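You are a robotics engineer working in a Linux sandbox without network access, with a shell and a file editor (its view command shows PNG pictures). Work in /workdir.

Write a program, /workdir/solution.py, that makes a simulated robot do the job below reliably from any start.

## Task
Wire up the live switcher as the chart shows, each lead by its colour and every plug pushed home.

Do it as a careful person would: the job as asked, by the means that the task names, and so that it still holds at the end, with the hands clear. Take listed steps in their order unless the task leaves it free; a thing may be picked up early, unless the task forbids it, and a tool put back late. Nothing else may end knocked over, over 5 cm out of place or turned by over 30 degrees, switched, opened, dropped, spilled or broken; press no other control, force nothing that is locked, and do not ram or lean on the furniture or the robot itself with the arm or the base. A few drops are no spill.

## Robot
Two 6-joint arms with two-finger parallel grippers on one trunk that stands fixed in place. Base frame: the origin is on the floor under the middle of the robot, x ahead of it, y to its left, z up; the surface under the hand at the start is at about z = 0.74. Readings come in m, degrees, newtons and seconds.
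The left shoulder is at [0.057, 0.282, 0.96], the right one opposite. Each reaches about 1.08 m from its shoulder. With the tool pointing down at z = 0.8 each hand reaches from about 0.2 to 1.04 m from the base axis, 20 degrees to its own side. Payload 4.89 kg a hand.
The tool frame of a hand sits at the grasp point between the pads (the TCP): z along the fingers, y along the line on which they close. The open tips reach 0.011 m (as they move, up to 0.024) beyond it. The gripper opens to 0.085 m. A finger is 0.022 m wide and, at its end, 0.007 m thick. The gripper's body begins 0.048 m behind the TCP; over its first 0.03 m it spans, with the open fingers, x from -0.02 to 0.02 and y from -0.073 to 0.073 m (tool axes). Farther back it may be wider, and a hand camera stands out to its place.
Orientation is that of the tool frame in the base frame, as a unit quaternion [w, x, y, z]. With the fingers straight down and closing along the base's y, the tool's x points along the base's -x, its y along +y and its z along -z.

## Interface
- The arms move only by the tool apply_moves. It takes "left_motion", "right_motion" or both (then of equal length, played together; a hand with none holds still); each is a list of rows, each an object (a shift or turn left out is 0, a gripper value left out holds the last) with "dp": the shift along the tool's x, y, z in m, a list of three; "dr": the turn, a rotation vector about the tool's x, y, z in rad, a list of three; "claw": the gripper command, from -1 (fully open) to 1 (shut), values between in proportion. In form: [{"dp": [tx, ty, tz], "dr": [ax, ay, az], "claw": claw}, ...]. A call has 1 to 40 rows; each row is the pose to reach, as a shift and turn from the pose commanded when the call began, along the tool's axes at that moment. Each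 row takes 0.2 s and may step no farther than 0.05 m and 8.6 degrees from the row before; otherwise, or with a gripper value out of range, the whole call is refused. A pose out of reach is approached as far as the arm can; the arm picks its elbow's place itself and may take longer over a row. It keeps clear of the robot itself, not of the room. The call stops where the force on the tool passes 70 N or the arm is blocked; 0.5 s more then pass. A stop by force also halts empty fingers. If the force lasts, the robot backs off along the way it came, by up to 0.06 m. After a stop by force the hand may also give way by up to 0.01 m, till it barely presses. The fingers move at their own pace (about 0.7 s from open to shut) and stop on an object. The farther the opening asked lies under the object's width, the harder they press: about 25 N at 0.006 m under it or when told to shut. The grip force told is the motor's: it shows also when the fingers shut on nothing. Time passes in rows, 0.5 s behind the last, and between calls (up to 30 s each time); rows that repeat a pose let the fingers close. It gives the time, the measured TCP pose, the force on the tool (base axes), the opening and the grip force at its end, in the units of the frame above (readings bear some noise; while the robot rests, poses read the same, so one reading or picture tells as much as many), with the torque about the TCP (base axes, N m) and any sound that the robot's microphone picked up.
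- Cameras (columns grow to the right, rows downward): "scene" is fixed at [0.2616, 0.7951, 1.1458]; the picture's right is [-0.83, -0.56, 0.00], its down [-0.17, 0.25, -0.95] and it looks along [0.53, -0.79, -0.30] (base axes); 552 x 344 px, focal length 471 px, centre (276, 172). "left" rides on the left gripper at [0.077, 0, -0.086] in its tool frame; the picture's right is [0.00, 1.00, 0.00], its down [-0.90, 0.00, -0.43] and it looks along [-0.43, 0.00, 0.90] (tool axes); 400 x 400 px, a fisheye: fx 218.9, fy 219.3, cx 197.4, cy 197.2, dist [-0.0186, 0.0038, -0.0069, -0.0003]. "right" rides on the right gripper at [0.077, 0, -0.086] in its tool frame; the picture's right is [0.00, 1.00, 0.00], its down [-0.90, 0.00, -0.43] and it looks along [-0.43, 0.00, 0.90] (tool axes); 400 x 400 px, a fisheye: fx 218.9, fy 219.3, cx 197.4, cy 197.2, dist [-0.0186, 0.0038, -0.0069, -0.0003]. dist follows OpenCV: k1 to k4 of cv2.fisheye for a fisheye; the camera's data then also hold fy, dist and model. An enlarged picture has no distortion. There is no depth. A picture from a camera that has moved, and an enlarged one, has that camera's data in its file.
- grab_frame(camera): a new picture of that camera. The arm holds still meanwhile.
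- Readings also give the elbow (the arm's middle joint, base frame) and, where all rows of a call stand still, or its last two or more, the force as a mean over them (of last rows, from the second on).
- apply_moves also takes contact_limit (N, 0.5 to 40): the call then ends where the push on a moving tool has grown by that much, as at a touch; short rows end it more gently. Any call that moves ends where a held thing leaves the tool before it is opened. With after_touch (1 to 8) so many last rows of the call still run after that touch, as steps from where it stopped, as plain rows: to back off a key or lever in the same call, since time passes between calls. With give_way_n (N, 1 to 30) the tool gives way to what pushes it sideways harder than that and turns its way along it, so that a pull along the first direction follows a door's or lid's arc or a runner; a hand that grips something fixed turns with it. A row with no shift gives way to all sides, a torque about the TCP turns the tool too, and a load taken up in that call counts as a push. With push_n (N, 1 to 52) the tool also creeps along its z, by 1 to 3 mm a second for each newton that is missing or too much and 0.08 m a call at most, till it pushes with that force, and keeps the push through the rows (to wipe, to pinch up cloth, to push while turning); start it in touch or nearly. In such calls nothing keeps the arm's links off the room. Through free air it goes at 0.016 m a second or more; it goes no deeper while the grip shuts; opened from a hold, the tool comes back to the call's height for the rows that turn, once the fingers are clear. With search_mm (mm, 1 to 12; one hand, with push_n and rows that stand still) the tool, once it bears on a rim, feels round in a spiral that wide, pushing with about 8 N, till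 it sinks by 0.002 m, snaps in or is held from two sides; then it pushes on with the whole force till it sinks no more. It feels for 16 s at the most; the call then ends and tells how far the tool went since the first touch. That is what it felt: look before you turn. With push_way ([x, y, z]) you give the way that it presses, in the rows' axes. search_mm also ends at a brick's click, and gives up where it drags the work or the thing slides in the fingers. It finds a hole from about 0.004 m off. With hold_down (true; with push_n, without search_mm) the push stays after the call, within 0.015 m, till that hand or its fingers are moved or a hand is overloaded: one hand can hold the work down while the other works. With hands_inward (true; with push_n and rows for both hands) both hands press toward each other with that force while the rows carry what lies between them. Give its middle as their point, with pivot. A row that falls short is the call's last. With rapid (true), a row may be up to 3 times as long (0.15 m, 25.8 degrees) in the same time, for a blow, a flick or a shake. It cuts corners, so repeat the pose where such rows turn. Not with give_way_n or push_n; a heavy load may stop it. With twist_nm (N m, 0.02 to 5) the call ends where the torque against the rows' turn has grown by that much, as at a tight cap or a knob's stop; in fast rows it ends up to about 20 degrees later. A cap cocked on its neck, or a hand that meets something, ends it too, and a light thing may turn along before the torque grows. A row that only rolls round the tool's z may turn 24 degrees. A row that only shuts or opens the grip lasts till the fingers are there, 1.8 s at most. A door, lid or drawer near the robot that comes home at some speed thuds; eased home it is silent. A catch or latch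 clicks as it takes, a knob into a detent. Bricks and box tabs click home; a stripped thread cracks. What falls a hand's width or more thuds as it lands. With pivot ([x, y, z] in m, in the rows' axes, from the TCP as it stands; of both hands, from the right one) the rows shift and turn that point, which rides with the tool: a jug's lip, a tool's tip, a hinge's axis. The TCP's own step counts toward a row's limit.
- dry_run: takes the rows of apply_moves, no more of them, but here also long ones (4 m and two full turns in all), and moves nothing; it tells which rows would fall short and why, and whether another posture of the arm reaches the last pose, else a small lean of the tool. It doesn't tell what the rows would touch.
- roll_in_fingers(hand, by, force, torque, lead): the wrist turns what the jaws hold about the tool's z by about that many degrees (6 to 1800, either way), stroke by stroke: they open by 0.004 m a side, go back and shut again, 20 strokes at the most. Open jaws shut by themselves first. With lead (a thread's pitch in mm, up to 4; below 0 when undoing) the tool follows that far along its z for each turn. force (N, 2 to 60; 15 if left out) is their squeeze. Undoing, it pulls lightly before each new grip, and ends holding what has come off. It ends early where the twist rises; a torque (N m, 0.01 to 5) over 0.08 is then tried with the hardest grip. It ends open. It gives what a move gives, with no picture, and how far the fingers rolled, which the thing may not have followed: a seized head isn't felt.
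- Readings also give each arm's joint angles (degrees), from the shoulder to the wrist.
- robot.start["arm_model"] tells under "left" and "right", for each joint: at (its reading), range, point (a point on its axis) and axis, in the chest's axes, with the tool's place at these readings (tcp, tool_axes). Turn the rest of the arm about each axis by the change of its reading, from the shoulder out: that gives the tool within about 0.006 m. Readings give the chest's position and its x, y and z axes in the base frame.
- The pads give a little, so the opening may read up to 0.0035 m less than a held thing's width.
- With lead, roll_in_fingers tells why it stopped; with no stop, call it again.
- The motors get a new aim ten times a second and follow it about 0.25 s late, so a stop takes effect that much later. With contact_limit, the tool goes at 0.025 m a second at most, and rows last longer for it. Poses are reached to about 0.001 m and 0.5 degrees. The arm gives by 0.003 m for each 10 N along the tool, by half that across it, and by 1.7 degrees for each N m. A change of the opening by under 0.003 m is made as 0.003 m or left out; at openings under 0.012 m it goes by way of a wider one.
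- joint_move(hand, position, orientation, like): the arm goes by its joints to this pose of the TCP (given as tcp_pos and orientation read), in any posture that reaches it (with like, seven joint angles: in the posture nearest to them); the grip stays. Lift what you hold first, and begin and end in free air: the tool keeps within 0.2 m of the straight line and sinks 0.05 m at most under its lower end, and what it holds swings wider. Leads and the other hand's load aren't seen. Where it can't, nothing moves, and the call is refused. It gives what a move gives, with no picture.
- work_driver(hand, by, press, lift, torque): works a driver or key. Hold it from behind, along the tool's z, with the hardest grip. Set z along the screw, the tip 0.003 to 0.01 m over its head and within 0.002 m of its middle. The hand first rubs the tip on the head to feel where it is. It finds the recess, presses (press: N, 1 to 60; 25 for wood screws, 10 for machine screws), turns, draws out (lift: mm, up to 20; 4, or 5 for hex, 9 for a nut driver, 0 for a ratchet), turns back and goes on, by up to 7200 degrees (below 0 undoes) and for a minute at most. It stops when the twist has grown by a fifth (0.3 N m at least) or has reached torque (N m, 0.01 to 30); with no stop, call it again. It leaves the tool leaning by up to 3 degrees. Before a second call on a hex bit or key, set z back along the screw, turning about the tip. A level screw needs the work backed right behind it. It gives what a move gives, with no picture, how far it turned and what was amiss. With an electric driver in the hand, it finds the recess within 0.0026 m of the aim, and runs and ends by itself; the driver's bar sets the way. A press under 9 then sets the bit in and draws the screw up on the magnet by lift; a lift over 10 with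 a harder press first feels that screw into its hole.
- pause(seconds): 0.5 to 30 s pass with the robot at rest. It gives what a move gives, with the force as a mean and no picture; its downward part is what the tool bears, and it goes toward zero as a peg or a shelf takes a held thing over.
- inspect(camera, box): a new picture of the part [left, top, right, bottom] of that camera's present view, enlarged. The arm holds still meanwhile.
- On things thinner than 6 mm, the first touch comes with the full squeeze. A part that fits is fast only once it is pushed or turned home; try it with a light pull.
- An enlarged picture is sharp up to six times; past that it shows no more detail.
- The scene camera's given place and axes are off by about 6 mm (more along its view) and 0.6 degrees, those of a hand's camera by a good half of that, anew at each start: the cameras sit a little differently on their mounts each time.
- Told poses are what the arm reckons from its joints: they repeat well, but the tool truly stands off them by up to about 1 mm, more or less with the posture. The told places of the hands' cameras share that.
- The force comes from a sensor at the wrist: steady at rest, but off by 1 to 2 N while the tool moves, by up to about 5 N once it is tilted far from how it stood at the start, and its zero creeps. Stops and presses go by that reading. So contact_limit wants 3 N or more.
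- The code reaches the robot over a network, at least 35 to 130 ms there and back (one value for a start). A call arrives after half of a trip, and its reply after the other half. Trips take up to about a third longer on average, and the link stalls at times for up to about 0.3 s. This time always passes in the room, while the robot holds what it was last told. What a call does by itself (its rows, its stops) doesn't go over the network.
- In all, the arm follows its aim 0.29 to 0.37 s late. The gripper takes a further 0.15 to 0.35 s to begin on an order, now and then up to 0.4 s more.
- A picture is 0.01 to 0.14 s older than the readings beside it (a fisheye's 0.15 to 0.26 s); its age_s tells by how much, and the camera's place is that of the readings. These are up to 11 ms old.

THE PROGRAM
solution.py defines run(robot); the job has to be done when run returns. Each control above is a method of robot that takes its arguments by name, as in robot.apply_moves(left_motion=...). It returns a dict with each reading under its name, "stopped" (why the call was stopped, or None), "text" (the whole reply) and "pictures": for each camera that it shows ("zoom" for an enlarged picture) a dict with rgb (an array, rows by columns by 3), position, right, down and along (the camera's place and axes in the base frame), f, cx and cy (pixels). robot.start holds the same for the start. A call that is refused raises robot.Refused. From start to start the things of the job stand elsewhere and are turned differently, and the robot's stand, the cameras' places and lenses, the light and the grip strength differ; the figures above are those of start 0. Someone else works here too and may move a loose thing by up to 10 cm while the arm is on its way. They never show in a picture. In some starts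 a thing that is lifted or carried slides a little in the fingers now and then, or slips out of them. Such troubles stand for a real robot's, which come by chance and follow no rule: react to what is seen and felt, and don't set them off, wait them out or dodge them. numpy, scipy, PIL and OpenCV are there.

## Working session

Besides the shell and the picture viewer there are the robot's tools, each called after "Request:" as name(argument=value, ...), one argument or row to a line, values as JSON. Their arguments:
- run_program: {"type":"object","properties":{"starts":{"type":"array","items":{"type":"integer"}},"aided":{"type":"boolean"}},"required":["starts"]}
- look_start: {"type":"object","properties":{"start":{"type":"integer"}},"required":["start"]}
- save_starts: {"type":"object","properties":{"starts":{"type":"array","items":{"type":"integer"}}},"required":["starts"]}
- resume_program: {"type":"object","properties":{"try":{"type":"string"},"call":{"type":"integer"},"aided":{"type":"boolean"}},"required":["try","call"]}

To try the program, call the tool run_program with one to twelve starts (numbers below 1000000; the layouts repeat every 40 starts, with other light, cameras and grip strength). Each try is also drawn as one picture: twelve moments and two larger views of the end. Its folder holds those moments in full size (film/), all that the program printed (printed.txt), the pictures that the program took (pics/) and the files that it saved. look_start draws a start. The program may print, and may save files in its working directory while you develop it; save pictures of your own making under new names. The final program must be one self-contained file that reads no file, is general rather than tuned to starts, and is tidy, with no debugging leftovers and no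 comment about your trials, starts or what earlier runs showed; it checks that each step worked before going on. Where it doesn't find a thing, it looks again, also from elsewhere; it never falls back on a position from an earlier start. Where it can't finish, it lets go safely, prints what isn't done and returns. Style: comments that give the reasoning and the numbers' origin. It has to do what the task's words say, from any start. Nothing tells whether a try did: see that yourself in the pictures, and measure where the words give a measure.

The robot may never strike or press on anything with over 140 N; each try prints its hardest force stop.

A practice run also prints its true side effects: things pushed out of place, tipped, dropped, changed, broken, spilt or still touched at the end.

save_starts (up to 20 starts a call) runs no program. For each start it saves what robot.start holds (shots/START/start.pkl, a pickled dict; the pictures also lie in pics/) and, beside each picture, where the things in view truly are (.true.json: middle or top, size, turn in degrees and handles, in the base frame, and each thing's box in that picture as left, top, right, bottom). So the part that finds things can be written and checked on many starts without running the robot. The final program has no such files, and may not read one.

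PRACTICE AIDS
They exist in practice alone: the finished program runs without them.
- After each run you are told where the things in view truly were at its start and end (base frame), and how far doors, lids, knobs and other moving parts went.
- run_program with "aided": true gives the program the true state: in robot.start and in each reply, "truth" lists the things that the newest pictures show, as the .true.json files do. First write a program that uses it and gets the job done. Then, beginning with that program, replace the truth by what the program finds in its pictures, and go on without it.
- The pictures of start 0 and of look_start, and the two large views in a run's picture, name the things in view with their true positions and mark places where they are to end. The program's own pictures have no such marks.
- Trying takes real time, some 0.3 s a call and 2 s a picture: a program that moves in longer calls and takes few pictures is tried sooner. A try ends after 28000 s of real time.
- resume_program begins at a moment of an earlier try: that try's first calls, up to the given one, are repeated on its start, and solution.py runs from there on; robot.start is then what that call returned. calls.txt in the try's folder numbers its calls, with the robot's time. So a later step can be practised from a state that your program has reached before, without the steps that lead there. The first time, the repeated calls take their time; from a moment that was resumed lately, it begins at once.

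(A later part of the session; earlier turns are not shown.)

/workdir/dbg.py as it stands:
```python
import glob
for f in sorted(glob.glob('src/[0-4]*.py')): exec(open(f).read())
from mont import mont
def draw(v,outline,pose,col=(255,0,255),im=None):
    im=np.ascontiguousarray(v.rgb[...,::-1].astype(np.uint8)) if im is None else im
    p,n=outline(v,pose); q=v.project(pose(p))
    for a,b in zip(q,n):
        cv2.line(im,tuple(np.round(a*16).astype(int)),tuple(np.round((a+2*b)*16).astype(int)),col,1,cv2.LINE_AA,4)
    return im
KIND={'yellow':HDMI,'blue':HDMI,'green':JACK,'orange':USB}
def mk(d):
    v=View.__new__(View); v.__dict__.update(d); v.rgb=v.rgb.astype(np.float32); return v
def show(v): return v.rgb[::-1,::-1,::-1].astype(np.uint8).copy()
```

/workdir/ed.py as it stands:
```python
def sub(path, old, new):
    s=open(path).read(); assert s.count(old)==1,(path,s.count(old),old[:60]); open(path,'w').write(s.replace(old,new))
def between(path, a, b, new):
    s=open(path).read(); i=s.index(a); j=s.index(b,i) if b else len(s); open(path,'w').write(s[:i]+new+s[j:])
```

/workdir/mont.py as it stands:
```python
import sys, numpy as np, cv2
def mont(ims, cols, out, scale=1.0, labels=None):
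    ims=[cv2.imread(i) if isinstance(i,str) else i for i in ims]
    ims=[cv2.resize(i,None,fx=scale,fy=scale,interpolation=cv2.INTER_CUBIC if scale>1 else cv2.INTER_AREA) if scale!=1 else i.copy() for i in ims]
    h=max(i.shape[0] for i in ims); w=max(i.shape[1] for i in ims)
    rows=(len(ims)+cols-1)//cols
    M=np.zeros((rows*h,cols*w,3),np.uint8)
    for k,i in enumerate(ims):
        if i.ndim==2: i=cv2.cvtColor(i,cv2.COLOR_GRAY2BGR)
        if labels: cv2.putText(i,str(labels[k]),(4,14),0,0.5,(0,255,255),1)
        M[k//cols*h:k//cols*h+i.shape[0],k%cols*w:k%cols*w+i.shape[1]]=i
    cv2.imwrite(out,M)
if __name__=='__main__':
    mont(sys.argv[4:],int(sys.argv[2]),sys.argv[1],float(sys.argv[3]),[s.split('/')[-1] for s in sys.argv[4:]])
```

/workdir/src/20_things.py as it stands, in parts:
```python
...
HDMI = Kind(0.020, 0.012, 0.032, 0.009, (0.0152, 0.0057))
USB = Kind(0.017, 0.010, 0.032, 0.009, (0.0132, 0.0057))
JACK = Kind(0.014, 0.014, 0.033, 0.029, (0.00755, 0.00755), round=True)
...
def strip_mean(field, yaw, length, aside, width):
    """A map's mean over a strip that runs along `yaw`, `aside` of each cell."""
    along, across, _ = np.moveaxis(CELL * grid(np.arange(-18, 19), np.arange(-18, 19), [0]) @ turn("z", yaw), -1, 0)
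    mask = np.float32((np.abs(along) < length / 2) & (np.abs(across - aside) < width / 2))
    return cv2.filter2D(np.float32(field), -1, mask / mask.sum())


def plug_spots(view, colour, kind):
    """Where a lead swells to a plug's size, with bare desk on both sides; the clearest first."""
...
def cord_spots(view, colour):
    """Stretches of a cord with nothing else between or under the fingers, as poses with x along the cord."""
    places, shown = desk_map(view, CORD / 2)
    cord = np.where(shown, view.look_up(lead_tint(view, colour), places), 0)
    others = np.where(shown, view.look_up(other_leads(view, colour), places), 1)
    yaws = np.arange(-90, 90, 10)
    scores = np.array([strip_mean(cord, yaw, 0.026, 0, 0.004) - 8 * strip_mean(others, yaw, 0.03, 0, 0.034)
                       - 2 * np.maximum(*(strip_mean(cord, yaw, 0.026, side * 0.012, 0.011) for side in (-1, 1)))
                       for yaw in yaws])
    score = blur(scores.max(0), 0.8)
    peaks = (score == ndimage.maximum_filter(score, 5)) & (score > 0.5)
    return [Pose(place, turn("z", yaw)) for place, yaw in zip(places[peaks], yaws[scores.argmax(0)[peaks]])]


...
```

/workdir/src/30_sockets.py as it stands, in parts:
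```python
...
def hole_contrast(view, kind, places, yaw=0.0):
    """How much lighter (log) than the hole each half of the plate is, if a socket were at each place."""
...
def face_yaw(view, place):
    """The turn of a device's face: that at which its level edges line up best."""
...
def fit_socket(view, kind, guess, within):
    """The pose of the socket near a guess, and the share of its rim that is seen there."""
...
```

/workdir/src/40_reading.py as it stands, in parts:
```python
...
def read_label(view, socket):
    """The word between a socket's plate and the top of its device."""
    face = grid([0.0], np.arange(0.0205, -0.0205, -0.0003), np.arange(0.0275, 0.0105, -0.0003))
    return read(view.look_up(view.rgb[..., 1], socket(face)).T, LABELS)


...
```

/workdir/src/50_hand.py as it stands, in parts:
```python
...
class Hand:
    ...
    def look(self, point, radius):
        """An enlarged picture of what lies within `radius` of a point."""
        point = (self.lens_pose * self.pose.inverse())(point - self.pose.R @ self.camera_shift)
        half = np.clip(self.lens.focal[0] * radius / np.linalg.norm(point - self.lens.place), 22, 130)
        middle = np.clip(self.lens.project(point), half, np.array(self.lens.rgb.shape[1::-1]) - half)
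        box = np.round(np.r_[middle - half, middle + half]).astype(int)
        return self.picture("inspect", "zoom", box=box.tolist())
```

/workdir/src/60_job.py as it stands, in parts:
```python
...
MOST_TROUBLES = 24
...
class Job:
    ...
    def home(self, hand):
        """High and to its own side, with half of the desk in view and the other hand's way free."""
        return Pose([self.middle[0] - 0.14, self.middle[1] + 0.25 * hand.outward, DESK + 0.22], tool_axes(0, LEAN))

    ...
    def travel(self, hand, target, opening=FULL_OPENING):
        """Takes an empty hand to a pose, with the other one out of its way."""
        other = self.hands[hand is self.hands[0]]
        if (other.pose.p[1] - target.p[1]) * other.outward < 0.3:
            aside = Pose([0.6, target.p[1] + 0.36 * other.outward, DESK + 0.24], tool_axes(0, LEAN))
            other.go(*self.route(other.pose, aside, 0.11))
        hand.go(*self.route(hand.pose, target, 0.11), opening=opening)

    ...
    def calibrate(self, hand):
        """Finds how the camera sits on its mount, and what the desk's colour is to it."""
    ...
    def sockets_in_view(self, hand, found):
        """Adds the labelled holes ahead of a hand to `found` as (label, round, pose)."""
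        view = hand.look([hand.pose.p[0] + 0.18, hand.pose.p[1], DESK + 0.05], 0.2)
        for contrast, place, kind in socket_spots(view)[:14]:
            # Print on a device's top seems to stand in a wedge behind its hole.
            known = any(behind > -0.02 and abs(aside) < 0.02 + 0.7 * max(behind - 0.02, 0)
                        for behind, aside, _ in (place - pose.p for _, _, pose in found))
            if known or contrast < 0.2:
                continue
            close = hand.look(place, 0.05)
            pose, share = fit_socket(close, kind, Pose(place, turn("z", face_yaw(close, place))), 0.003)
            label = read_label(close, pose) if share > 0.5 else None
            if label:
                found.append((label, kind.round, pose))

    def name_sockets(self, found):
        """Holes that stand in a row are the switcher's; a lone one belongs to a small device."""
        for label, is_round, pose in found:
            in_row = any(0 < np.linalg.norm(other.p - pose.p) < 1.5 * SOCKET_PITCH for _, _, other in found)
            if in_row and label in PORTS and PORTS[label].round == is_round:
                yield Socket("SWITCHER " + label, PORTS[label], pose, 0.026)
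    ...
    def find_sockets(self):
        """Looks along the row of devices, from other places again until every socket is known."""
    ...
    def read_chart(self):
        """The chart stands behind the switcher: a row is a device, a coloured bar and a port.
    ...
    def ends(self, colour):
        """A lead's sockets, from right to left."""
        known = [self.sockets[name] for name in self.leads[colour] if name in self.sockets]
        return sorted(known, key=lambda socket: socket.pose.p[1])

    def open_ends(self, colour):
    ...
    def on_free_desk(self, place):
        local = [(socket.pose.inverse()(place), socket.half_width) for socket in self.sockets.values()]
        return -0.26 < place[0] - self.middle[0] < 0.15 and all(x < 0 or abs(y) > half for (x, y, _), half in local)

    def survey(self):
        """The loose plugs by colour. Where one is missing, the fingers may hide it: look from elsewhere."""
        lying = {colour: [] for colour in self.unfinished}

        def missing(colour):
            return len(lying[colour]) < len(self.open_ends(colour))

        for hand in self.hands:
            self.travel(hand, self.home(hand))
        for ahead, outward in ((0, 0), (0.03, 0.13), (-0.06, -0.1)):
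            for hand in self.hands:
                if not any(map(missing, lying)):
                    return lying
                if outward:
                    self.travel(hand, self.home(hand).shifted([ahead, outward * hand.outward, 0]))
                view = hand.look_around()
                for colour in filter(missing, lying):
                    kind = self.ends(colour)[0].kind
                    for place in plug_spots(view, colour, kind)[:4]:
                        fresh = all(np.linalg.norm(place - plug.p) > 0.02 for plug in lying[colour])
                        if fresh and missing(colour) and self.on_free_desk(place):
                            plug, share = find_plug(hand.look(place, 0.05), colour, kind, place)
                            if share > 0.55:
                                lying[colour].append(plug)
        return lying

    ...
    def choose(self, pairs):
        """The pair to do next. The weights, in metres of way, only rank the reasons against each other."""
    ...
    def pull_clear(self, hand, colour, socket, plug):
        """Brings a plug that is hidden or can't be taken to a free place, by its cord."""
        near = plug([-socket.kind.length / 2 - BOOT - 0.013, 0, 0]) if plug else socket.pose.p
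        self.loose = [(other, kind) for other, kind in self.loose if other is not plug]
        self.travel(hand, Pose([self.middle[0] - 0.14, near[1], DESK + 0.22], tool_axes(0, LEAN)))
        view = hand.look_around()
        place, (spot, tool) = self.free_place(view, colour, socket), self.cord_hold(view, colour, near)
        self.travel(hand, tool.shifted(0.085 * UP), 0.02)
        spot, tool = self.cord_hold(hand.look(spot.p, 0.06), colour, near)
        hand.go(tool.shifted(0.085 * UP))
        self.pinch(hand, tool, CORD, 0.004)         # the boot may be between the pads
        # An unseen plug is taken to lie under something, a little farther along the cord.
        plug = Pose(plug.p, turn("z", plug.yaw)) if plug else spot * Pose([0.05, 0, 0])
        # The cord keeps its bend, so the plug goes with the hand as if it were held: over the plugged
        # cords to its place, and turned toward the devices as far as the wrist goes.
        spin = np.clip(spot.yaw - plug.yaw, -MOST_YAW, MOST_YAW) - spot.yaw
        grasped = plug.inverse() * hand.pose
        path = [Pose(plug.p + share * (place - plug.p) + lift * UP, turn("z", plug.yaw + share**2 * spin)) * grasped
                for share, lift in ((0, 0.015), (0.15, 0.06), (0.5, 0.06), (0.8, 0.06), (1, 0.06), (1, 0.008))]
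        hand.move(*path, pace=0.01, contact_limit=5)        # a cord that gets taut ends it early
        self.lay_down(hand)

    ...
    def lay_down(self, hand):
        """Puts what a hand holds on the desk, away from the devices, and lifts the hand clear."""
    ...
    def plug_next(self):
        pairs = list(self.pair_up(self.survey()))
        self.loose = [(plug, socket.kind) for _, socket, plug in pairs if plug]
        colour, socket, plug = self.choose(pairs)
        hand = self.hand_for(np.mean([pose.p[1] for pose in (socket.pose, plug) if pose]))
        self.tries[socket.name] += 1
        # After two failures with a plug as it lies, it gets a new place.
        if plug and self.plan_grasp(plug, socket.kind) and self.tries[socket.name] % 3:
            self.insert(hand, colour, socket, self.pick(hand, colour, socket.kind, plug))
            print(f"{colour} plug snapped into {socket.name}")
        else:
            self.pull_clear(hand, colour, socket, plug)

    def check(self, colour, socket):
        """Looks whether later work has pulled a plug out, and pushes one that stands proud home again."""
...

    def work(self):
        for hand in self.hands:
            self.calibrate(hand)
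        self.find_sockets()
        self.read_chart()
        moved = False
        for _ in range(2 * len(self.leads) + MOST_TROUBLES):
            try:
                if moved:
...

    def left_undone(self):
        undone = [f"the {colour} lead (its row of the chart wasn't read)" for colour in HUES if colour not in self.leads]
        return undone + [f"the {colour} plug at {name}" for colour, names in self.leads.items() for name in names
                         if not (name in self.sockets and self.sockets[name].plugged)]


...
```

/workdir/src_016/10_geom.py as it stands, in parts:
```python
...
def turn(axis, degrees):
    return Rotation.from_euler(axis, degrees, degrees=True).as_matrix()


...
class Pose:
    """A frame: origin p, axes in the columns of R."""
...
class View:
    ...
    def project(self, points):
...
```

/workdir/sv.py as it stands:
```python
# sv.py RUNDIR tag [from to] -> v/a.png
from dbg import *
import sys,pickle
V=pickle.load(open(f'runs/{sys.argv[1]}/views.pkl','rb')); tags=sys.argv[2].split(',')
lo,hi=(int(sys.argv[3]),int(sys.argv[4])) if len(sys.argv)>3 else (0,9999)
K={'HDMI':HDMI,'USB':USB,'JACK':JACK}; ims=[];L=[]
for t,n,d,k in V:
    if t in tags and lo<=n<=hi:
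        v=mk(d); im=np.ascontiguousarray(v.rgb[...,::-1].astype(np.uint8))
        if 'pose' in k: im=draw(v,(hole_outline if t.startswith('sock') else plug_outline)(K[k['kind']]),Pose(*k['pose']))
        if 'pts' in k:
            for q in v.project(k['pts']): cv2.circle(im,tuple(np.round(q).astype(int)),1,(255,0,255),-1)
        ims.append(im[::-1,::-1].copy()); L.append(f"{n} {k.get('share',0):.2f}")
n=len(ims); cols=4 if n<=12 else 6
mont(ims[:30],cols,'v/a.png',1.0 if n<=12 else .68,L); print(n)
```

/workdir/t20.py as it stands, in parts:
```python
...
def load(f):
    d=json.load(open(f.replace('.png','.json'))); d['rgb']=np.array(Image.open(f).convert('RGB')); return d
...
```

```bash
cd /workdir && cat > t21.py <<'E'
from dbg import *
import pickle,sys
K={'HDMI':HDMI,'USB':USB,'JACK':JACK}
for d in sorted(glob.glob('runs/02[01]_*')):
    V=pickle.load(open(d+'/views.pkl','rb'))
    out=[]
    for t,n,dd,k in V:
        if t=='sock0':
            v=mk(dd); P=Pose(*k['pose']); kind=K[k['kind']]
            c=hole_contrast(v,kind,P.p[None],P.yaw).min()
            lab=read_label(v,P) if k['share']>0.5 else None
            out.append(f"{P.p[0]:.2f},{P.p[1]:.2f} s{k['share']:.2f} c{c:.2f} {lab}")
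    print(d[5:],' | '.join(out))
E
python3 t21.py
```

```text
020_start1 0.85,0.02 s0.98 c1.00 OUT | 0.85,0.06 s0.98 c0.98 CAM 2 | 0.83,0.29 s0.97 c0.95 OUT | 0.85,0.10 s0.98 c0.97 CAM 1 | 0.85,0.14 s0.97 c0.99 PHONES | 0.85,0.19 s1.00 c0.95 MIC | 0.85,-0.02 s0.75 c0.31 USB | 0.71,0.10 s0.38 c0.07 None | 0.85,0.41 s0.98 c0.95 OUT | 0.85,-0.27 s0.98 c0.93 IN | 0.85,-0.13 s0.73 c0.43 USB
020_start10 0.84,-0.04 s0.93 c1.17 CAM 2 | 0.85,0.08 s1.00 c1.10 MIC | 0.84,0.18 s1.00 c1.05 OUT | 0.84,0.00 s0.97 c1.05 CAM 1 | 0.85,0.04 s1.00 c1.08 PHONES | 0.84,-0.08 s1.00 c1.02 OUT | 0.85,0.31 s0.98 c1.05 OUT | 0.82,-0.22 s0.75 c0.60 USB | 0.85,-0.12 s0.68 c0.39 USB | 0.72,-0.09 s0.19 c-0.24 None | 0.85,-0.37 s0.98 c1.07 IN
020_start11 0.90,0.21 s1.00 c1.00 OUT | 0.90,0.08 s0.97 c1.00 OUT | 0.90,-0.06 s1.00 c0.96 PHONES | 0.90,-0.02 s0.97 c0.98 MIC | 0.90,-0.18 s0.93 c1.04 OUT | 0.90,-0.14 s1.00 c1.03 CAM 2 | 0.90,-0.10 s1.00 c1.03 CAM 1 | 0.90,-0.22 s0.77 c0.37 USB | 0.72,-0.16 s0.28 c0.17 None | 0.77,-0.20 s0.00 c-0.15 None | 0.90,-0.47 s0.97 c1.11 IN | 0.90,-0.33 s0.80 c0.46 USB
020_start12 0.85,-0.05 s0.97 c1.04 CAM 1 | 0.85,-0.01 s0.94 c1.05 PHONES | 0.84,0.12 s0.97 c0.99 OUT | 0.85,0.03 s1.00 c1.03 MIC | 0.85,0.26 s0.98 c0.99 OUT | 0.82,0.03 s0.38 c0.17 None | 0.85,-0.13 s0.98 c0.98 OUT | 0.85,-0.09 s0.97 c0.99 CAM 2 | 0.85,-0.18 s0.73 c0.31 USB | 0.82,-0.27 s0.75 c0.28 USB | 0.85,-0.42 s0.98 c1.00 IN
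020_start14 0.85,0.12 s0.94 c1.00 OUT | 0.90,0.27 s0.98 c1.00 OUT | 0.90,0.04 s0.97 c0.94 MIC | 0.90,-0.05 s0.95 c0.97 CAM 1 | 0.90,-0.01 s1.00 c0.96 PHONES | 0.78,0.34 s0.56 c0.01 None | 0.90,-0.13 s0.98 c0.98 OUT | 0.90,-0.09 s1.00 c0.98 CAM 2 | 0.90,-0.17 s0.77 c0.39 USB | 0.89,-0.27 s0.75 c0.36 USB | 0.73,-0.11 s0.31 c0.02 None | 0.88,-0.43 s1.00 c0.99 IN
020_start16 0.85,0.00 s1.00 c1.10 CAM 1 | 0.85,0.04 s1.00 c1.05 PHONES | 0.85,0.08 s0.91 c1.06 MIC | 0.85,-0.04 s0.90 c1.04 CAM 2 | 0.86,0.18 s1.00 c1.03 OUT | 0.85,-0.08 s0.95 c1.00 OUT | 0.85,0.32 s1.00 c0.99 OUT | 0.82,-0.22 s0.75 c0.27 USB | 0.85,-0.13 s0.77 c0.38 USB | 0.85,-0.37 s1.00 c1.03 IN
020_start2 0.90,0.21 s1.00 c1.05 OUT | 0.87,0.07 s1.00 c1.10 OUT | 0.90,-0.02 s1.00 c0.96 MIC | 0.90,-0.06 s0.97 c0.99 PHONES | 0.90,-0.10 s0.98 c1.07 CAM 1 | 0.90,-0.18 s0.97 c1.10 OUT | 0.90,-0.14 s0.93 c1.08 CAM 2 | 0.88,-0.31 s0.78 c0.23 USB | 0.90,-0.23 s0.78 c0.29 USB | 0.90,-0.47 s0.97 c1.16 IN
020_start4 0.85,0.01 s1.00 c1.15 CAM 2 | 0.85,0.05 s1.00 c1.19 CAM 1 | 0.85,0.14 s0.94 c1.17 MIC | 0.85,0.09 s0.97 c1.16 PHONES | 0.85,-0.03 s0.98 c1.09 OUT | 0.84,0.24 s1.00 c1.09 OUT | 0.85,-0.07 s0.73 c0.32 USB | 0.85,0.37 s0.98 c1.13 OUT | 0.85,-0.32 s0.98 c1.08 IN | 0.85,-0.17 s0.75 c0.35 USB
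020_start5 0.82,0.17 s0.97 c1.13 OUT | 0.85,0.09 s1.00 c1.12 MIC | 0.84,0.01 s0.92 c1.23 CAM 1 | 0.85,0.31 s0.95 c1.09 OUT | 0.84,-0.03 s0.87 c1.27 CAM 2 | 0.84,0.05 s1.00 c1.24 PHONES | 0.84,-0.07 s0.88 c1.11 OUT | 0.84,-0.22 s0.78 c0.37 USB | 0.85,-0.13 s0.75 c0.40 USB | 0.85,-0.37 s1.00 c1.14 IN | 0.80,0.21 s0.31 c-0.38 None | 0.72,-0.04 s0.66 c0.19 IN
020_start6 0.85,0.18 s0.97 c1.04 MIC | 0.85,0.28 s1.00 c1.01 OUT | 0.85,0.06 s0.98 c1.05 CAM 2 | 0.85,0.14 s0.97 c1.00 PHONES | 0.85,0.01 s1.00 c1.04 OUT | 0.85,0.10 s1.00 c1.01 CAM 1 | 0.85,-0.03 s0.72 c0.42 USB | 0.72,0.11 s0.28 c0.13 None | 0.85,0.41 s1.00 c1.00 OUT | 0.85,-0.27 s0.92 c0.99 IN | 0.85,-0.13 s0.73 c0.40 USB
020_start7 0.84,-0.05 s0.98 c1.18 CAM 1 | 0.85,0.04 s1.00 c1.09 MIC | 0.85,0.26 s0.95 c1.05 OUT | 0.84,0.14 s1.00 c1.06 OUT | 0.85,-0.01 s0.97 c1.04 PHONES | 0.85,-0.09 s0.98 c1.39 CAM 2 | 0.85,-0.13 s0.95 c1.07 OUT | 0.85,-0.28 s0.77 c0.33 USB | 0.85,-0.18 s0.78 c0.36 USB | 0.74,-0.10 s0.50 c0.07 None | 0.85,-0.42 s0.97 c1.06 IN
020_start9 0.85,-0.00 s0.92 c1.26 CAM 1 | 0.85,0.04 s1.00 c0.99 PHONES | 0.85,-0.04 s0.93 c1.02 CAM 2 | 0.85,0.08 s0.97 c1.01 MIC | 0.85,0.31 s0.98 c0.96 OUT | 0.85,0.18 s1.00 c0.98 OUT | 0.85,-0.08 s1.00 c0.99 OUT | 0.85,-0.13 s0.78 c0.33 USB | 0.85,-0.23 s0.78 c0.37 USB | 0.85,-0.37 s1.00 c1.02 IN | 0.72,-0.42 s0.41 c-0.04 None
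021_start1 0.85,0.02 s0.98 c1.01 OUT | 0.85,0.10 s0.97 c0.96 CAM 1 | 0.85,0.14 s1.00 c0.98 PHONES | 0.85,0.06 s1.00 c0.99 CAM 2 | 0.85,0.19 s1.00 c0.95 MIC | 0.85,-0.02 s0.72 c0.35 USB | 0.71,0.09 s0.38 c0.02 None | 0.74,0.03 s0.38 c-0.26 None | 0.85,0.41 s0.98 c0.95 OUT | 0.83,0.29 s1.00 c0.94 OUT | 0.85,-0.12 s0.78 c0.43 USB | 0.83,-0.02 s0.32 c0.19 None | 0.85,-0.27 s0.98 c0.87 IN
021_start10 0.84,0.00 s0.97 c1.02 CAM 1 | 0.85,0.04 s1.00 c1.08 PHONES | 0.85,0.08 s1.00 c1.08 MIC | 0.84,0.18 s1.00 c1.05 OUT | 0.75,0.00 s0.62 c0.00 IN | 0.85,0.31 s0.98 c1.06 OUT | 0.85,-0.08 s0.83 c1.07 OUT | 0.82,-0.22 s0.77 c0.50 USB | 0.85,-0.12 s0.72 c0.35 USB | 0.72,-0.09 s0.53 c0.07 None | 0.85,-0.37 s0.98 c1.06 IN | 0.75,-0.03 s0.34 c-0.10 None | 0.75,-0.03 s0.31 c-0.02 None | 0.71,-0.08 s0.31 c-0.24 None | 0.69,-0.44 s0.19 c-0.08 None
021_start14 0.90,0.04 s0.97 c0.97 MIC | 0.86,0.12 s1.00 c0.99 OUT | 0.90,0.27 s0.98 c1.01 OUT | 0.90,-0.01 s1.00 c0.97 PHONES | 0.78,0.34 s0.47 c0.02 None | 0.90,-0.09 s0.97 c0.97 CAM 2 | 0.90,-0.13 s1.00 c1.00 OUT | 0.90,-0.05 s1.00 c0.99 CAM 1 | 0.90,-0.17 s0.80 c0.39 USB | 0.73,-0.11 s0.34 c0.03 None | 0.88,-0.43 s0.98 c0.99 IN | 0.90,-0.27 s0.73 c0.35 USB | 0.75,-0.47 s0.25 c-0.59 None
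021_start16 0.85,0.00 s0.95 c1.10 CAM 1 | 0.86,0.18 s0.94 c1.03 OUT | 0.85,0.04 s1.00 c1.06 PHONES | 0.86,0.08 s1.00 c1.05 MIC | 0.85,0.32 s0.98 c0.99 OUT | 0.85,-0.04 s0.97 c1.06 CAM 2 | 0.85,-0.08 s1.00 c1.03 OUT | 0.85,-0.12 s0.77 c0.32 USB | 0.82,-0.22 s0.73 c0.23 USB | 0.85,-0.37 s0.97 c1.01 IN | 0.73,-0.40 s0.50 c0.02 None
021_start2 0.87,0.07 s0.97 c1.09 OUT | 0.90,0.21 s0.98 c1.06 OUT | 0.90,-0.02 s1.00 c0.96 MIC | 0.90,-0.14 s0.98 c1.08 CAM 2 | 0.90,-0.10 s0.98 c1.08 CAM 1 | 0.90,-0.18 s0.97 c1.10 OUT | 0.90,-0.06 s0.97 c1.07 PHONES | 0.90,-0.23 s0.77 c0.34 USB | 0.90,-0.47 s0.93 c1.16 IN | 0.88,-0.32 s0.77 c0.40 USB
021_start5 0.82,0.17 s0.94 c1.13 OUT | 0.85,0.09 s1.00 c1.11 MIC | 0.85,0.05 s0.97 c1.27 PHONES | 0.84,0.01 s0.92 c1.23 CAM 1 | 0.84,0.31 s0.98 c1.15 OUT | 0.85,-0.09 s0.93 c1.18 OUT | 0.85,-0.04 s1.00 c1.11 CAM 2 | 0.85,-0.13 s0.75 c0.35 USB | 0.84,-0.22 s0.77 c0.35 USB | 0.85,-0.37 s0.95 c1.12 IN
```

```bash
cd /workdir && cat > t21.py <<'E'
from dbg import *
import pickle,sys
K={'HDMI':HDMI,'USB':USB,'JACK':JACK}
T=[];F=[]
for d in sorted(glob.glob('runs/01[6-9]_*')+glob.glob('runs/02[01]_*')):
    try: V=pickle.load(open(d+'/views.pkl','rb'))
    except: continue
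    out=[]
    for t,n,dd,k in V:
        if t=='sock0' and k['share']<0.86:
            v=mk(dd); P=Pose(*k['pose']); kind=K[k['kind']]
            fits=[(*fit_socket(v,kk,P,.003),kk) for kk in ((JACK,) if kind.round else (HDMI,USB))]
            P,s,kk=max(fits,key=lambda f:f[1])
            c=hole_contrast(v,kk,P.p[None],P.yaw).min()
            lab=read_label(v,P) if s>0.5 else None
            (T if lab and P.p[0]>.8 else F).append((round(s,2),round(float(c),2),lab,'U' if kk is USB else 'H' if kk is HDMI else 'J',round(P.p[0],2)))
print(sorted(T)[:25]); print(sorted(T,key=lambda t:t[1])[:15]); print(sorted(F,key=lambda t:-t[0])[:20]);print(sorted(F,key=lambda t:-t[1])[:10])
E
python3 t21.py | sed 's/np.float64//g'
```

```text
[((0.75), 0.39, 'USB', 'H', (0.85)), ((0.91), 1.16, 'USB', 'U', (0.85)), ((0.93), 0.98, 'USB', 'U', (0.85)), ((0.93), 1.07, 'OUT', 'H', (0.85)), ((0.93), 1.07, 'USB', 'U', (0.85)), ((0.94), 1.0, 'USB', 'U', (0.82)), ((0.94), 1.05, 'USB', 'U', (0.85)), ((0.94), 1.06, 'USB', 'U', (0.85)), ((0.94), 1.17, 'USB', 'U', (0.85)), ((0.94), 1.19, 'USB', 'U', (0.85)), ((0.96), 0.98, 'USB', 'U', (0.85)), ((0.96), 0.99, 'USB', 'U', (0.85)), ((0.96), 1.0, 'USB', 'U', (0.82)), ((0.96), 1.0, 'USB', 'U', (0.85)), ((0.96), 1.01, 'USB', 'U', (0.9)), ((0.96), 1.03, 'USB', 'U', (0.85)), ((0.96), 1.03, 'USB', 'U', (0.85)), ((0.96), 1.03, 'USB', 'U', (0.9)), ((0.96), 1.04, 'USB', 'U', (0.85)), ((0.96), 1.07, 'USB', 'U', (0.82)), ((0.96), 1.09, 'USB', 'U', (0.82)), ((0.96), 1.15, 'USB', 'U', (0.85)), ((0.96), 1.18, 'USB', 'U', (0.84)), ((0.98), 0.97, 'USB', 'U', (0.82)), ((0.98), 0.98, 'USB', 'U', (0.9))]
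[((0.75), 0.39, 'USB', 'H', (0.85)), ((1.0), 0.97, 'USB', 'U', (0.85)), ((0.98), 0.97, 'USB', 'U', (0.82)), ((0.93), 0.98, 'USB', 'U', (0.85)), ((0.96), 0.98, 'USB', 'U', (0.85)), ((0.98), 0.98, 'USB', 'U', (0.9)), ((0.96), 0.99, 'USB', 'U', (0.85)), ((0.96), 1.0, 'USB', 'U', (0.82)), ((0.96), 1.0, 'USB', 'U', (0.85)), ((0.94), 1.0, 'USB', 'U', (0.82)), ((0.96), 1.01, 'USB', 'U', (0.9)), ((1.0), 1.01, 'USB', 'U', (0.89)), ((0.98), 1.01, 'USB', 'U', (0.85)), ((0.98), 1.01, 'USB', 'U', (0.85)), ((0.96), 1.03, 'USB', 'U', (0.85))]
[((0.72), 0.18, 'IN', 'J', (0.72)), ((0.5), 0.07, None, 'J', (0.78)), ((0.5), 0.07, None, 'J', (0.74)), ((0.5), -0.04, None, 'J', (0.72)), ((0.47), 0.04, None, 'J', (0.81)), ((0.47), -0.24, None, 'J', (0.74)), ((0.46), 0.32, None, 'U', (0.83)), ((0.44), -0.07, None, 'J', (0.73)), ((0.41), 0.04, None, 'J', (0.71)), ((0.41), -0.13, None, 'J', (0.79)), ((0.34), 0.07, None, 'J', (0.71)), ((0.34), 0.11, None, 'J', (0.72)), ((0.34), 0.16, None, 'J', (0.72)), ((0.34), -0.28, None, 'J', (0.74)), ((0.34), -0.23, None, 'J', (0.71)), ((0.34), 0.03, None, 'J', (0.73)), ((0.31), 0.19, None, 'J', (0.82)), ((0.31), -0.02, None, 'J', (0.75)), ((0.31), -0.0, None, 'J', (0.73)), ((0.28), -0.04, None, 'J', (0.75))]
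[((0.46), 0.32, None, 'U', (0.83)), ((0.22), 0.19, None, 'J', (0.72)), ((0.31), 0.19, None, 'J', (0.82)), ((0.72), 0.18, 'IN', 'J', (0.72)), ((0.34), 0.16, None, 'J', (0.72)), ((0.34), 0.11, None, 'J', (0.72)), ((0.34), 0.07, None, 'J', (0.71)), ((0.5), 0.07, None, 'J', (0.78)), ((0.5), 0.07, None, 'J', (0.74)), ((0.41), 0.04, None, 'J', (0.71))]
```

```bash
cd /workdir && grep -v "held\|socket 0\|socket 1\|touch\|call" runs/021_start5/log.txt | cut -c1-210; python3 sv.py 021_start5 lying 0 130
```

```text
[2 t=2] calib left [ 4.   0.8 -2.9] [135. 157. 182.]
[4 t=6] calib right [-0.6 -0.2 -0.3] [105. 120. 142.]
[27 t=27] sockets MICROPHONE OUT 0.818 0.172 1; sw MIC 0.846 0.087 -1; sw PHONES 0.845 0.046 -1; sw CAM 1 0.844 0.005 -2; CAMERA OUT 0.844 0.309 1; sw OUT 0.849 -0.086 -0; sw CAM 2 0.849 -0.044 -0; sw USB 0.849
[38 t=32] chart yellow CAMERA OUT SWITCHER CAM 2; orange RECORDER USB SWITCHER USB; green MICROPHONE OUT SWITCHER MIC; blue MONITOR IN SWITCHER OUT
[60 t=56] survey y 0.758 0.029 -15, 0.811 0.403 -11; o 0.707 -0.112 22, 0.783 -0.324 15; g 0.790 0.354 -10, 0.747 0.148 -11; b 0.785 -0.054 -11, 0.722 -0.449 -8
[60 t=56] CHOOSE green SWITCHER MIC (0.7472 0.1483 0.7463) y-10.7 p1.0 r-0.0
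[66 t=72]   pinched left 1.5 above, gap 0.0139 (0.7421 0.1479 0.7668) y169.4 p15.0 r179.9
[80 t=103]   PLUGGED SWITCHER MIC (0.8557 0.0854 0.7800) [32.2  0.4  0.3] 1.6deg
[101 t=128] survey y 0.756 0.034 -18, 0.811 0.403 -11; o 0.707 -0.111 22, 0.783 -0.324 15; g 0.769 0.308 16; b 0.785 -0.054 -11, 0.722 -0.448 -8
[101 t=128] CHOOSE orange SWITCHER USB (0.7068 -0.1111 0.7448) y21.6 p1.9 r4.7
[103 t=133] TROUBLE there is no room for the fingers round the orange plug
[121 t=153] survey y 0.758 0.029 -13, 0.811 0.403 -10; o 0.707 -0.112 22, 0.783 -0.324 15; g 0.768 0.308 16; b 0.785 -0.054 -11, 0.722 -0.449 -8
[121 t=153] CHOOSE orange SWITCHER USB (0.7070 -0.1119 0.7444) y21.9 p1.7 r4.5
[124 t=159] TROUBLE there is no room for the fingers round the orange plug
[142 t=177] survey y 0.752 0.039 -21, 0.811 0.403 -11; o 0.707 -0.111 22, 0.783 -0.325 15; g 0.769 0.308 16; b 0.785 -0.055 -11, 0.722 -0.449 -8
[142 t=177] CHOOSE orange SWITCHER USB (0.7071 -0.1114 0.7447) y21.5 p1.9 r4.6
[142 t=177] PULL CLEAR
[151 t=198] TROUBLE the jaws shut to 0.0167 m instead of 0.0050 m
[173 t=220] survey y 0.758 0.029 -15, 0.812 0.403 -10; o 0.707 -0.112 22, 0.783 -0.325 15; g 0.769 0.308 16; b 0.785 -0.055 -11, 0.722 -0.449 -8
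[173 t=220] CHOOSE blue SWITCHER OUT (0.7852 -0.0545 0.7452) y-11.3 p1.7 r6.2
[180 t=236]   pinched right 1.9 above, gap 0.0201 (0.7835 -0.0629 0.7672) y170.6 p15.1 r179.8
[188 t=256]   PLUGGED SWITCHER OUT (0.8513 -0.0841 0.7800) [9.5 0.4 0.8] 1.2deg
[209 t=279] survey y 0.756 0.034 -17, 0.811 0.403 -11; o 0.783 -0.326 22, 0.733 -0.135 11; g 0.769 0.307 17; b 0.722 -0.449 -7
[209 t=279] CHOOSE orange SWITCHER USB (0.7328 -0.1350 0.7452) y11.0 p0.4 r-1.8
[215 t=295]   pinched right 2.2 above, gap 0.0173 (0.7261 -0.1366 0.7675) y-166.5 p15.1 r-179.8
[223 t=315]   PLUGGED SWITCHER USB (0.8525 -0.1263 0.7800) [9.5 0.5 0.2] 0.8deg
[237 t=327] survey y 0.758 0.030 -15, 0.811 0.403 -11; o 0.786 -0.329 -2; g 0.769 0.308 17; b 0.722 -0.450 -7
[237 t=327] CHOOSE yellow SWITCHER CAM 2 (0.7583 0.0296 0.7451) y-14.6 p2.3 r-0.5
[244 t=350]   pinched right 2.2 above, gap 0.0201 (0.7542 0.0238 0.7675) y169.1 p15.0 r180.0
[253 t=370]   PLUGGED SWITCHER CAM 2 (0.8520 -0.0419 0.7800) [9.5 0.9 0.6] 0.7deg
[266 t=386] survey y 0.804 0.390 22; o 0.786 -0.329 -2; g 0.769 0.308 17; b 0.722 -0.450 -7
[266 t=386] CHOOSE orange RECORDER USB (0.7861 -0.3293 0.7445) y-1.7 p1.0 r-0.4
[273 t=404]   pinched right 2.0 above, gap 0.0167 (0.7797 -0.3277 0.7673) y178.1 p15.2 r180.0
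[282 t=427]   PLUGGED RECORDER USB (0.8477 -0.2237 0.7800) [13.5  0.4  0.6] 0.5deg
[299 t=448] survey y 0.804 0.390 22; g 0.769 0.308 17; b 0.722 -0.449 -7
[299 t=448] CHOOSE green MICROPHONE OUT (0.7687 0.3076 0.7464) y16.7 p-0.8 r0.1
[306 t=462]   pinched left 1.4 above, gap 0.0136 (0.7606 0.3041 0.7667) y-163.1 p14.9 r-180.0
[319 t=497]   PLUGGED MICROPHONE OUT (0.8543 0.1721 0.7800) [60.6  0.9 -0.9] 0.6deg
[335 t=517] survey y 0.805 0.390 22; b 0.722 -0.449 -6
[335 t=517] CHOOSE blue MONITOR IN (0.7221 -0.4490 0.7459) y-6.5 p-0.0 r1.6
[342 t=531]   pinched right 1.8 above, gap 0.0201 (0.7157 -0.4473 0.7671) y173.3 p15.0 r-179.8
[355 t=558]   PLUGGED MONITOR IN (0.8495 -0.3715 0.7800) [11.2  0.   0.1] 0.8deg
[362 t=569] survey y 0.804 0.390 22
[362 t=569] CHOOSE yellow CAMERA OUT (0.8041 0.3897 0.7458) y21.6 p0.8 r0.8
[368 t=584]   pinched left 1.1 above, gap 0.0201 (0.7962 0.3857 0.7664) y-158.5 p14.9 r179.9
[380 t=611]   PLUGGED CAMERA OUT (0.8502 0.3058 0.7800) [ 9.8 -0.1 -0.1] 1.1deg
[384 t=620]   check yellow 0.94 [-1.  -0.8  0.1]
[386 t=623]   check yellow 0.95 [ 0.1  0.7 -2.3]
[388 t=627]   check orange 0.96 [-0.3 -0.8  0.1]
[390 t=630]   check orange 0.97 [-2.  -0.3  0.9]
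[393 t=638]   check green 0.94 [-4.1  0.2 -0.9]
[398 t=653]   PLUGGED SWITCHER MIC (0.8550 0.0858 0.7800) [  11.8 -220.5   -2.2] 1.5deg
[402 t=661]   check green 0.97 [-3.6  1.1 -1.2]
[405 t=665]   check blue 0.98 [ 0.5 -0.7  0.9]
[409 t=673]   check blue 0.94 [-0.3 -0.5  0.3]
[411 t=682] cpu 57
34
```

View /workdir/v/a.png

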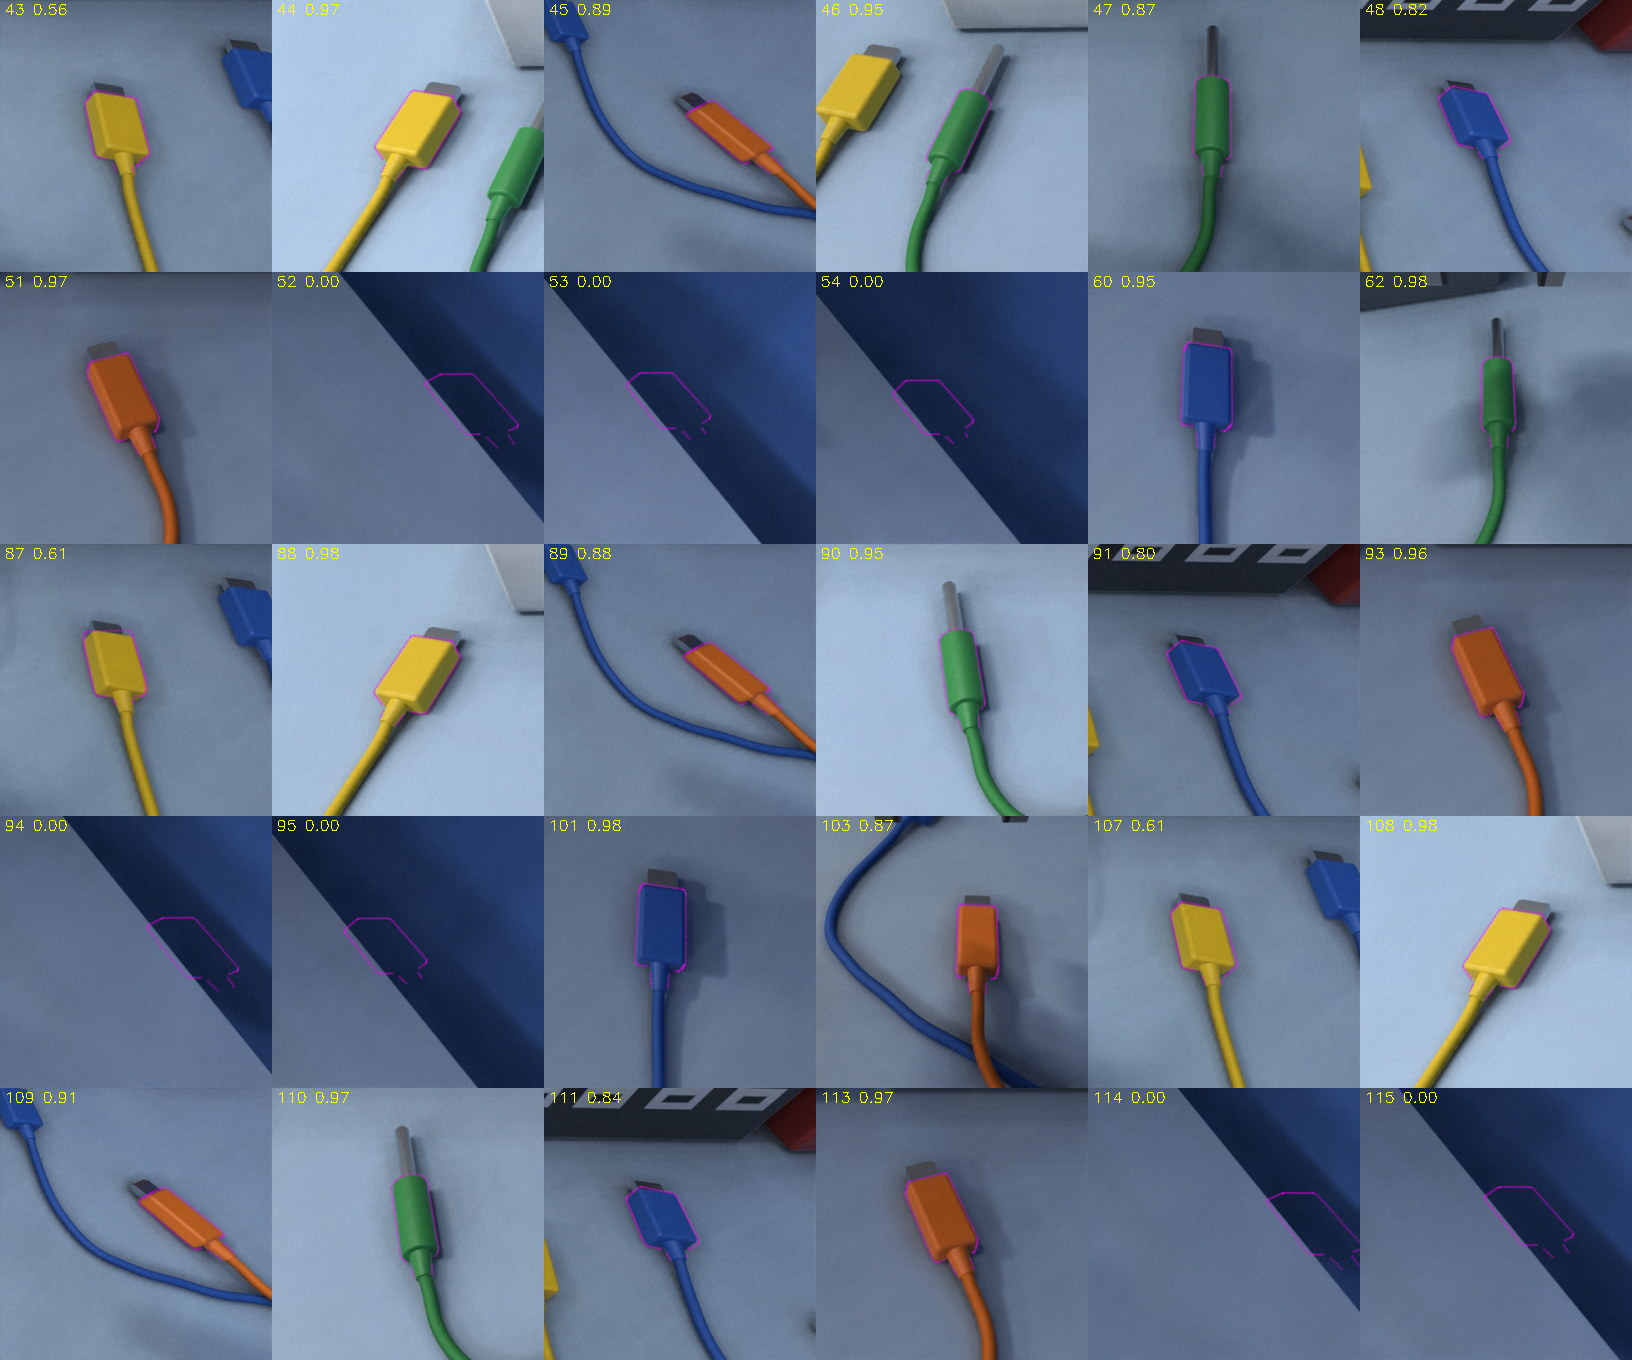

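```bash
cd /workdir && cat > e1.py <<'E'
from ed import *
J='src/60_job.py'
sub(J,'''            close = hand.look(place, 0.05)
            pose, share = fit_socket(close, kind, Pose(place, turn("z", face_yaw(close, place))), 0.003)
            label = read_label(close, pose) if share > 0.5 else None
            if label:
                found.append((label, kind.round, pose))
''','''            close = hand.look(place, 0.05)
            guess = Pose(place, turn("z", face_yaw(close, place)))
            fits = {kind: fit_socket(close, kind, guess, 0.003) for kind in ([JACK] if kind.round else [HDMI, USB])}
            kind = max(fits, key=lambda kind: fits[kind][1])
            pose, share = fits[kind]
            # From near, a hole has a contrast of about 1; a plug's tip or a shadow has under 0.3.
            if share > 0.7 and hole_contrast(close, kind, pose.p, pose.yaw).min() > 0.35:
                label = read_label(close, pose)
                if label:
                    found.append((label, kind.round, pose))
''')
sub(J,'''        known = [self.sockets[name] for name in self.leads[colour] if name in self.sockets]
        return sorted(known, key=lambda socket: socket.pose.p[1])
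''','''        ends = [self.sockets.get(name) for name in self.leads[colour]]
        return sorted(ends, key=lambda socket: socket.pose.p[1]) if all(ends) else []
''')
sub(J,'''"""A lead's sockets, from right to left."""''','''"""A lead's sockets, from right to left; none until both have been found."""''')
sub(J,'''                    for place in plug_spots(view, colour, kind)[:4]:
                        fresh = all(np.linalg.norm(place - plug.p) > 0.02 for plug in lying[colour])
                        if fresh and missing(colour) and self.on_free_desk(place):
''','''                    # Beyond a hand's own half of the desk its view is too slanting to place a plug well.
                    places = [place for place in plug_spots(view, colour, kind)
                              if abs(place[1] - hand.pose.p[1]) < 0.28 and self.on_free_desk(place)]
                    for place in places[:4]:
                        if missing(colour) and all(np.linalg.norm(place - plug.p) > 0.025 for plug in lying[colour]):
''')
sub(J,'''        self.loose = [(other, kind) for other, kind in self.loose if other is not plug]
        self.travel(hand, Pose([self.middle''','''        self.travel(hand, Pose([self.middle''')
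sub(J,'''        colour, socket, plug = self.choose(pairs)
''','''        colour, socket, plug = self.choose(pairs)
        self.loose = [(other, kind) for other, kind in self.loose if other is not plug]
''')
between(J,'    def work(self):','    def left_undone','''    def wire_up(self):
        moved = False
        for _ in range(2 * len(self.leads) + MOST_TROUBLES):
            try:
                if moved:
                    self.find_sockets()
                    moved = False
                # A plug pops when it is pulled out.
                if self.unfinished and not any("pop" in hand.heard for hand in self.hands):
                    self.plug_next()
                    continue
                for colour in self.leads:
                    for socket in self.ends(colour):
                        if socket.plugged:
                            self.check(colour, socket)
                for hand in self.hands:
                    hand.heard.clear()
                if not self.unfinished:
                    return
            except Trouble as trouble:
                print("once more, as", trouble)
                moved |= isinstance(trouble, SocketMoved)
                for hand in self.hands:
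                    self.lay_down(hand)

    def work(self):
        for hand in self.hands:
            self.calibrate(hand)
        for _ in range(2):      # what wasn't found or read the first time gets a second round
            self.find_sockets()
            self.read_chart()
            self.wire_up()
            if not self.left_undone():
                break
        for hand in self.hands:
            self.travel(hand, self.home(hand))

''')
E
cat ed.py; python3 e1.py; sed -n '/def wire_up/,$p' src/60_job.py | tail -40
```

```text
def sub(path, old, new):
    s=open(path).read(); assert s.count(old)==1,(path,s.count(old),old[:60]); open(path,'w').write(s.replace(old,new))
def between(path, a, b, new):
    s=open(path).read(); i=s.index(a); j=s.index(b,i) if b else len(s); open(path,'w').write(s[:i]+new+s[j:])
                            self.check(colour, socket)
                for hand in self.hands:
                    hand.heard.clear()
                if not self.unfinished:
                    return
            except Trouble as trouble:
                print("once more, as", trouble)
                moved |= isinstance(trouble, SocketMoved)
                for hand in self.hands:
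                    self.lay_down(hand)

    def work(self):
        for hand in self.hands:
            self.calibrate(hand)
        for _ in range(2):      # what wasn't found or read the first time gets a second round
            self.find_sockets()
            self.read_chart()
            self.wire_up()
            if not self.left_undone():
                break
        for hand in self.hands:
            self.travel(hand, self.home(hand))

    def left_undone(self):
        undone = [f"the {colour} lead (its row of the chart wasn't read)" for colour in HUES if colour not in self.leads]
        return undone + [f"the {colour} plug at {name}" for colour, names in self.leads.items() for name in names
                         if not (name in self.sockets and self.sockets[name].plugged)]


def run(robot):
    job = Job(robot)
    try:
        job.work()
    except Trouble as trouble:
        print("giving up, as", trouble)
        for hand in job.hands:
            with suppress(Trouble):
                job.lay_down(hand)
    undone = job.left_undone()
    print("not done: " + "; ".join(undone) if undone else "done: every plug is home")
```

```bash
cd /workdir && python3 - <<'E'
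from ed import *
sub('src/20_things.py','''    scores = np.array([strip_mean(cord, yaw, 0.026, 0, 0.004) - 8 * strip_mean(others, yaw, 0.03, 0, 0.034)
                       - 2 * np.maximum(*(strip_mean(cord, yaw, 0.026, side * 0.012, 0.011) for side in (-1, 1)))
                       for yaw in yaws])
''','''    # Its own colour close beside means a plug's body; farther out, a loop.
    beside = ((-0.012, 0.011), (-0.007, 0.004), (0.007, 0.004), (0.012, 0.011))
    scores = np.array([strip_mean(cord, yaw, 0.026, 0, 0.004) - 8 * strip_mean(others, yaw, 0.03, 0, 0.034)
                       - 2 * np.max([strip_mean(cord, yaw, 0.026, *strip) for strip in beside], 0) for yaw in yaws])
''')
E
cat > t22.py <<'E'
from dbg import *
import pickle,sys
ims=[];L=[]
for d in sorted(glob.glob('runs/01[89]_*')+glob.glob('runs/02*_*')):
    try: V=pickle.load(open(d+'/views.pkl','rb'))
    except: continue
    for t,n,dd,k in V:
        if t=='cord':
            v=mk(dd); im=np.ascontiguousarray(v.rgb[...,::-1].astype(np.uint8))
            for q in v.project(k['pts']): cv2.circle(im,tuple(np.round(q).astype(int)),3,(255,255,255),1)
            for p in cord_spots(v,k['colour']): cv2.circle(im,tuple(np.round(v.project(p.p)).astype(int)),1,(255,0,255),-1)
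            ims.append(im[::-1,::-1].copy());L.append(d[5:]+f' {n}')
print(len(ims)); mont(ims[-12:],4,'v/a.png',1.0,L[-12:])
E
python3 t22.py
```

```text
28
```

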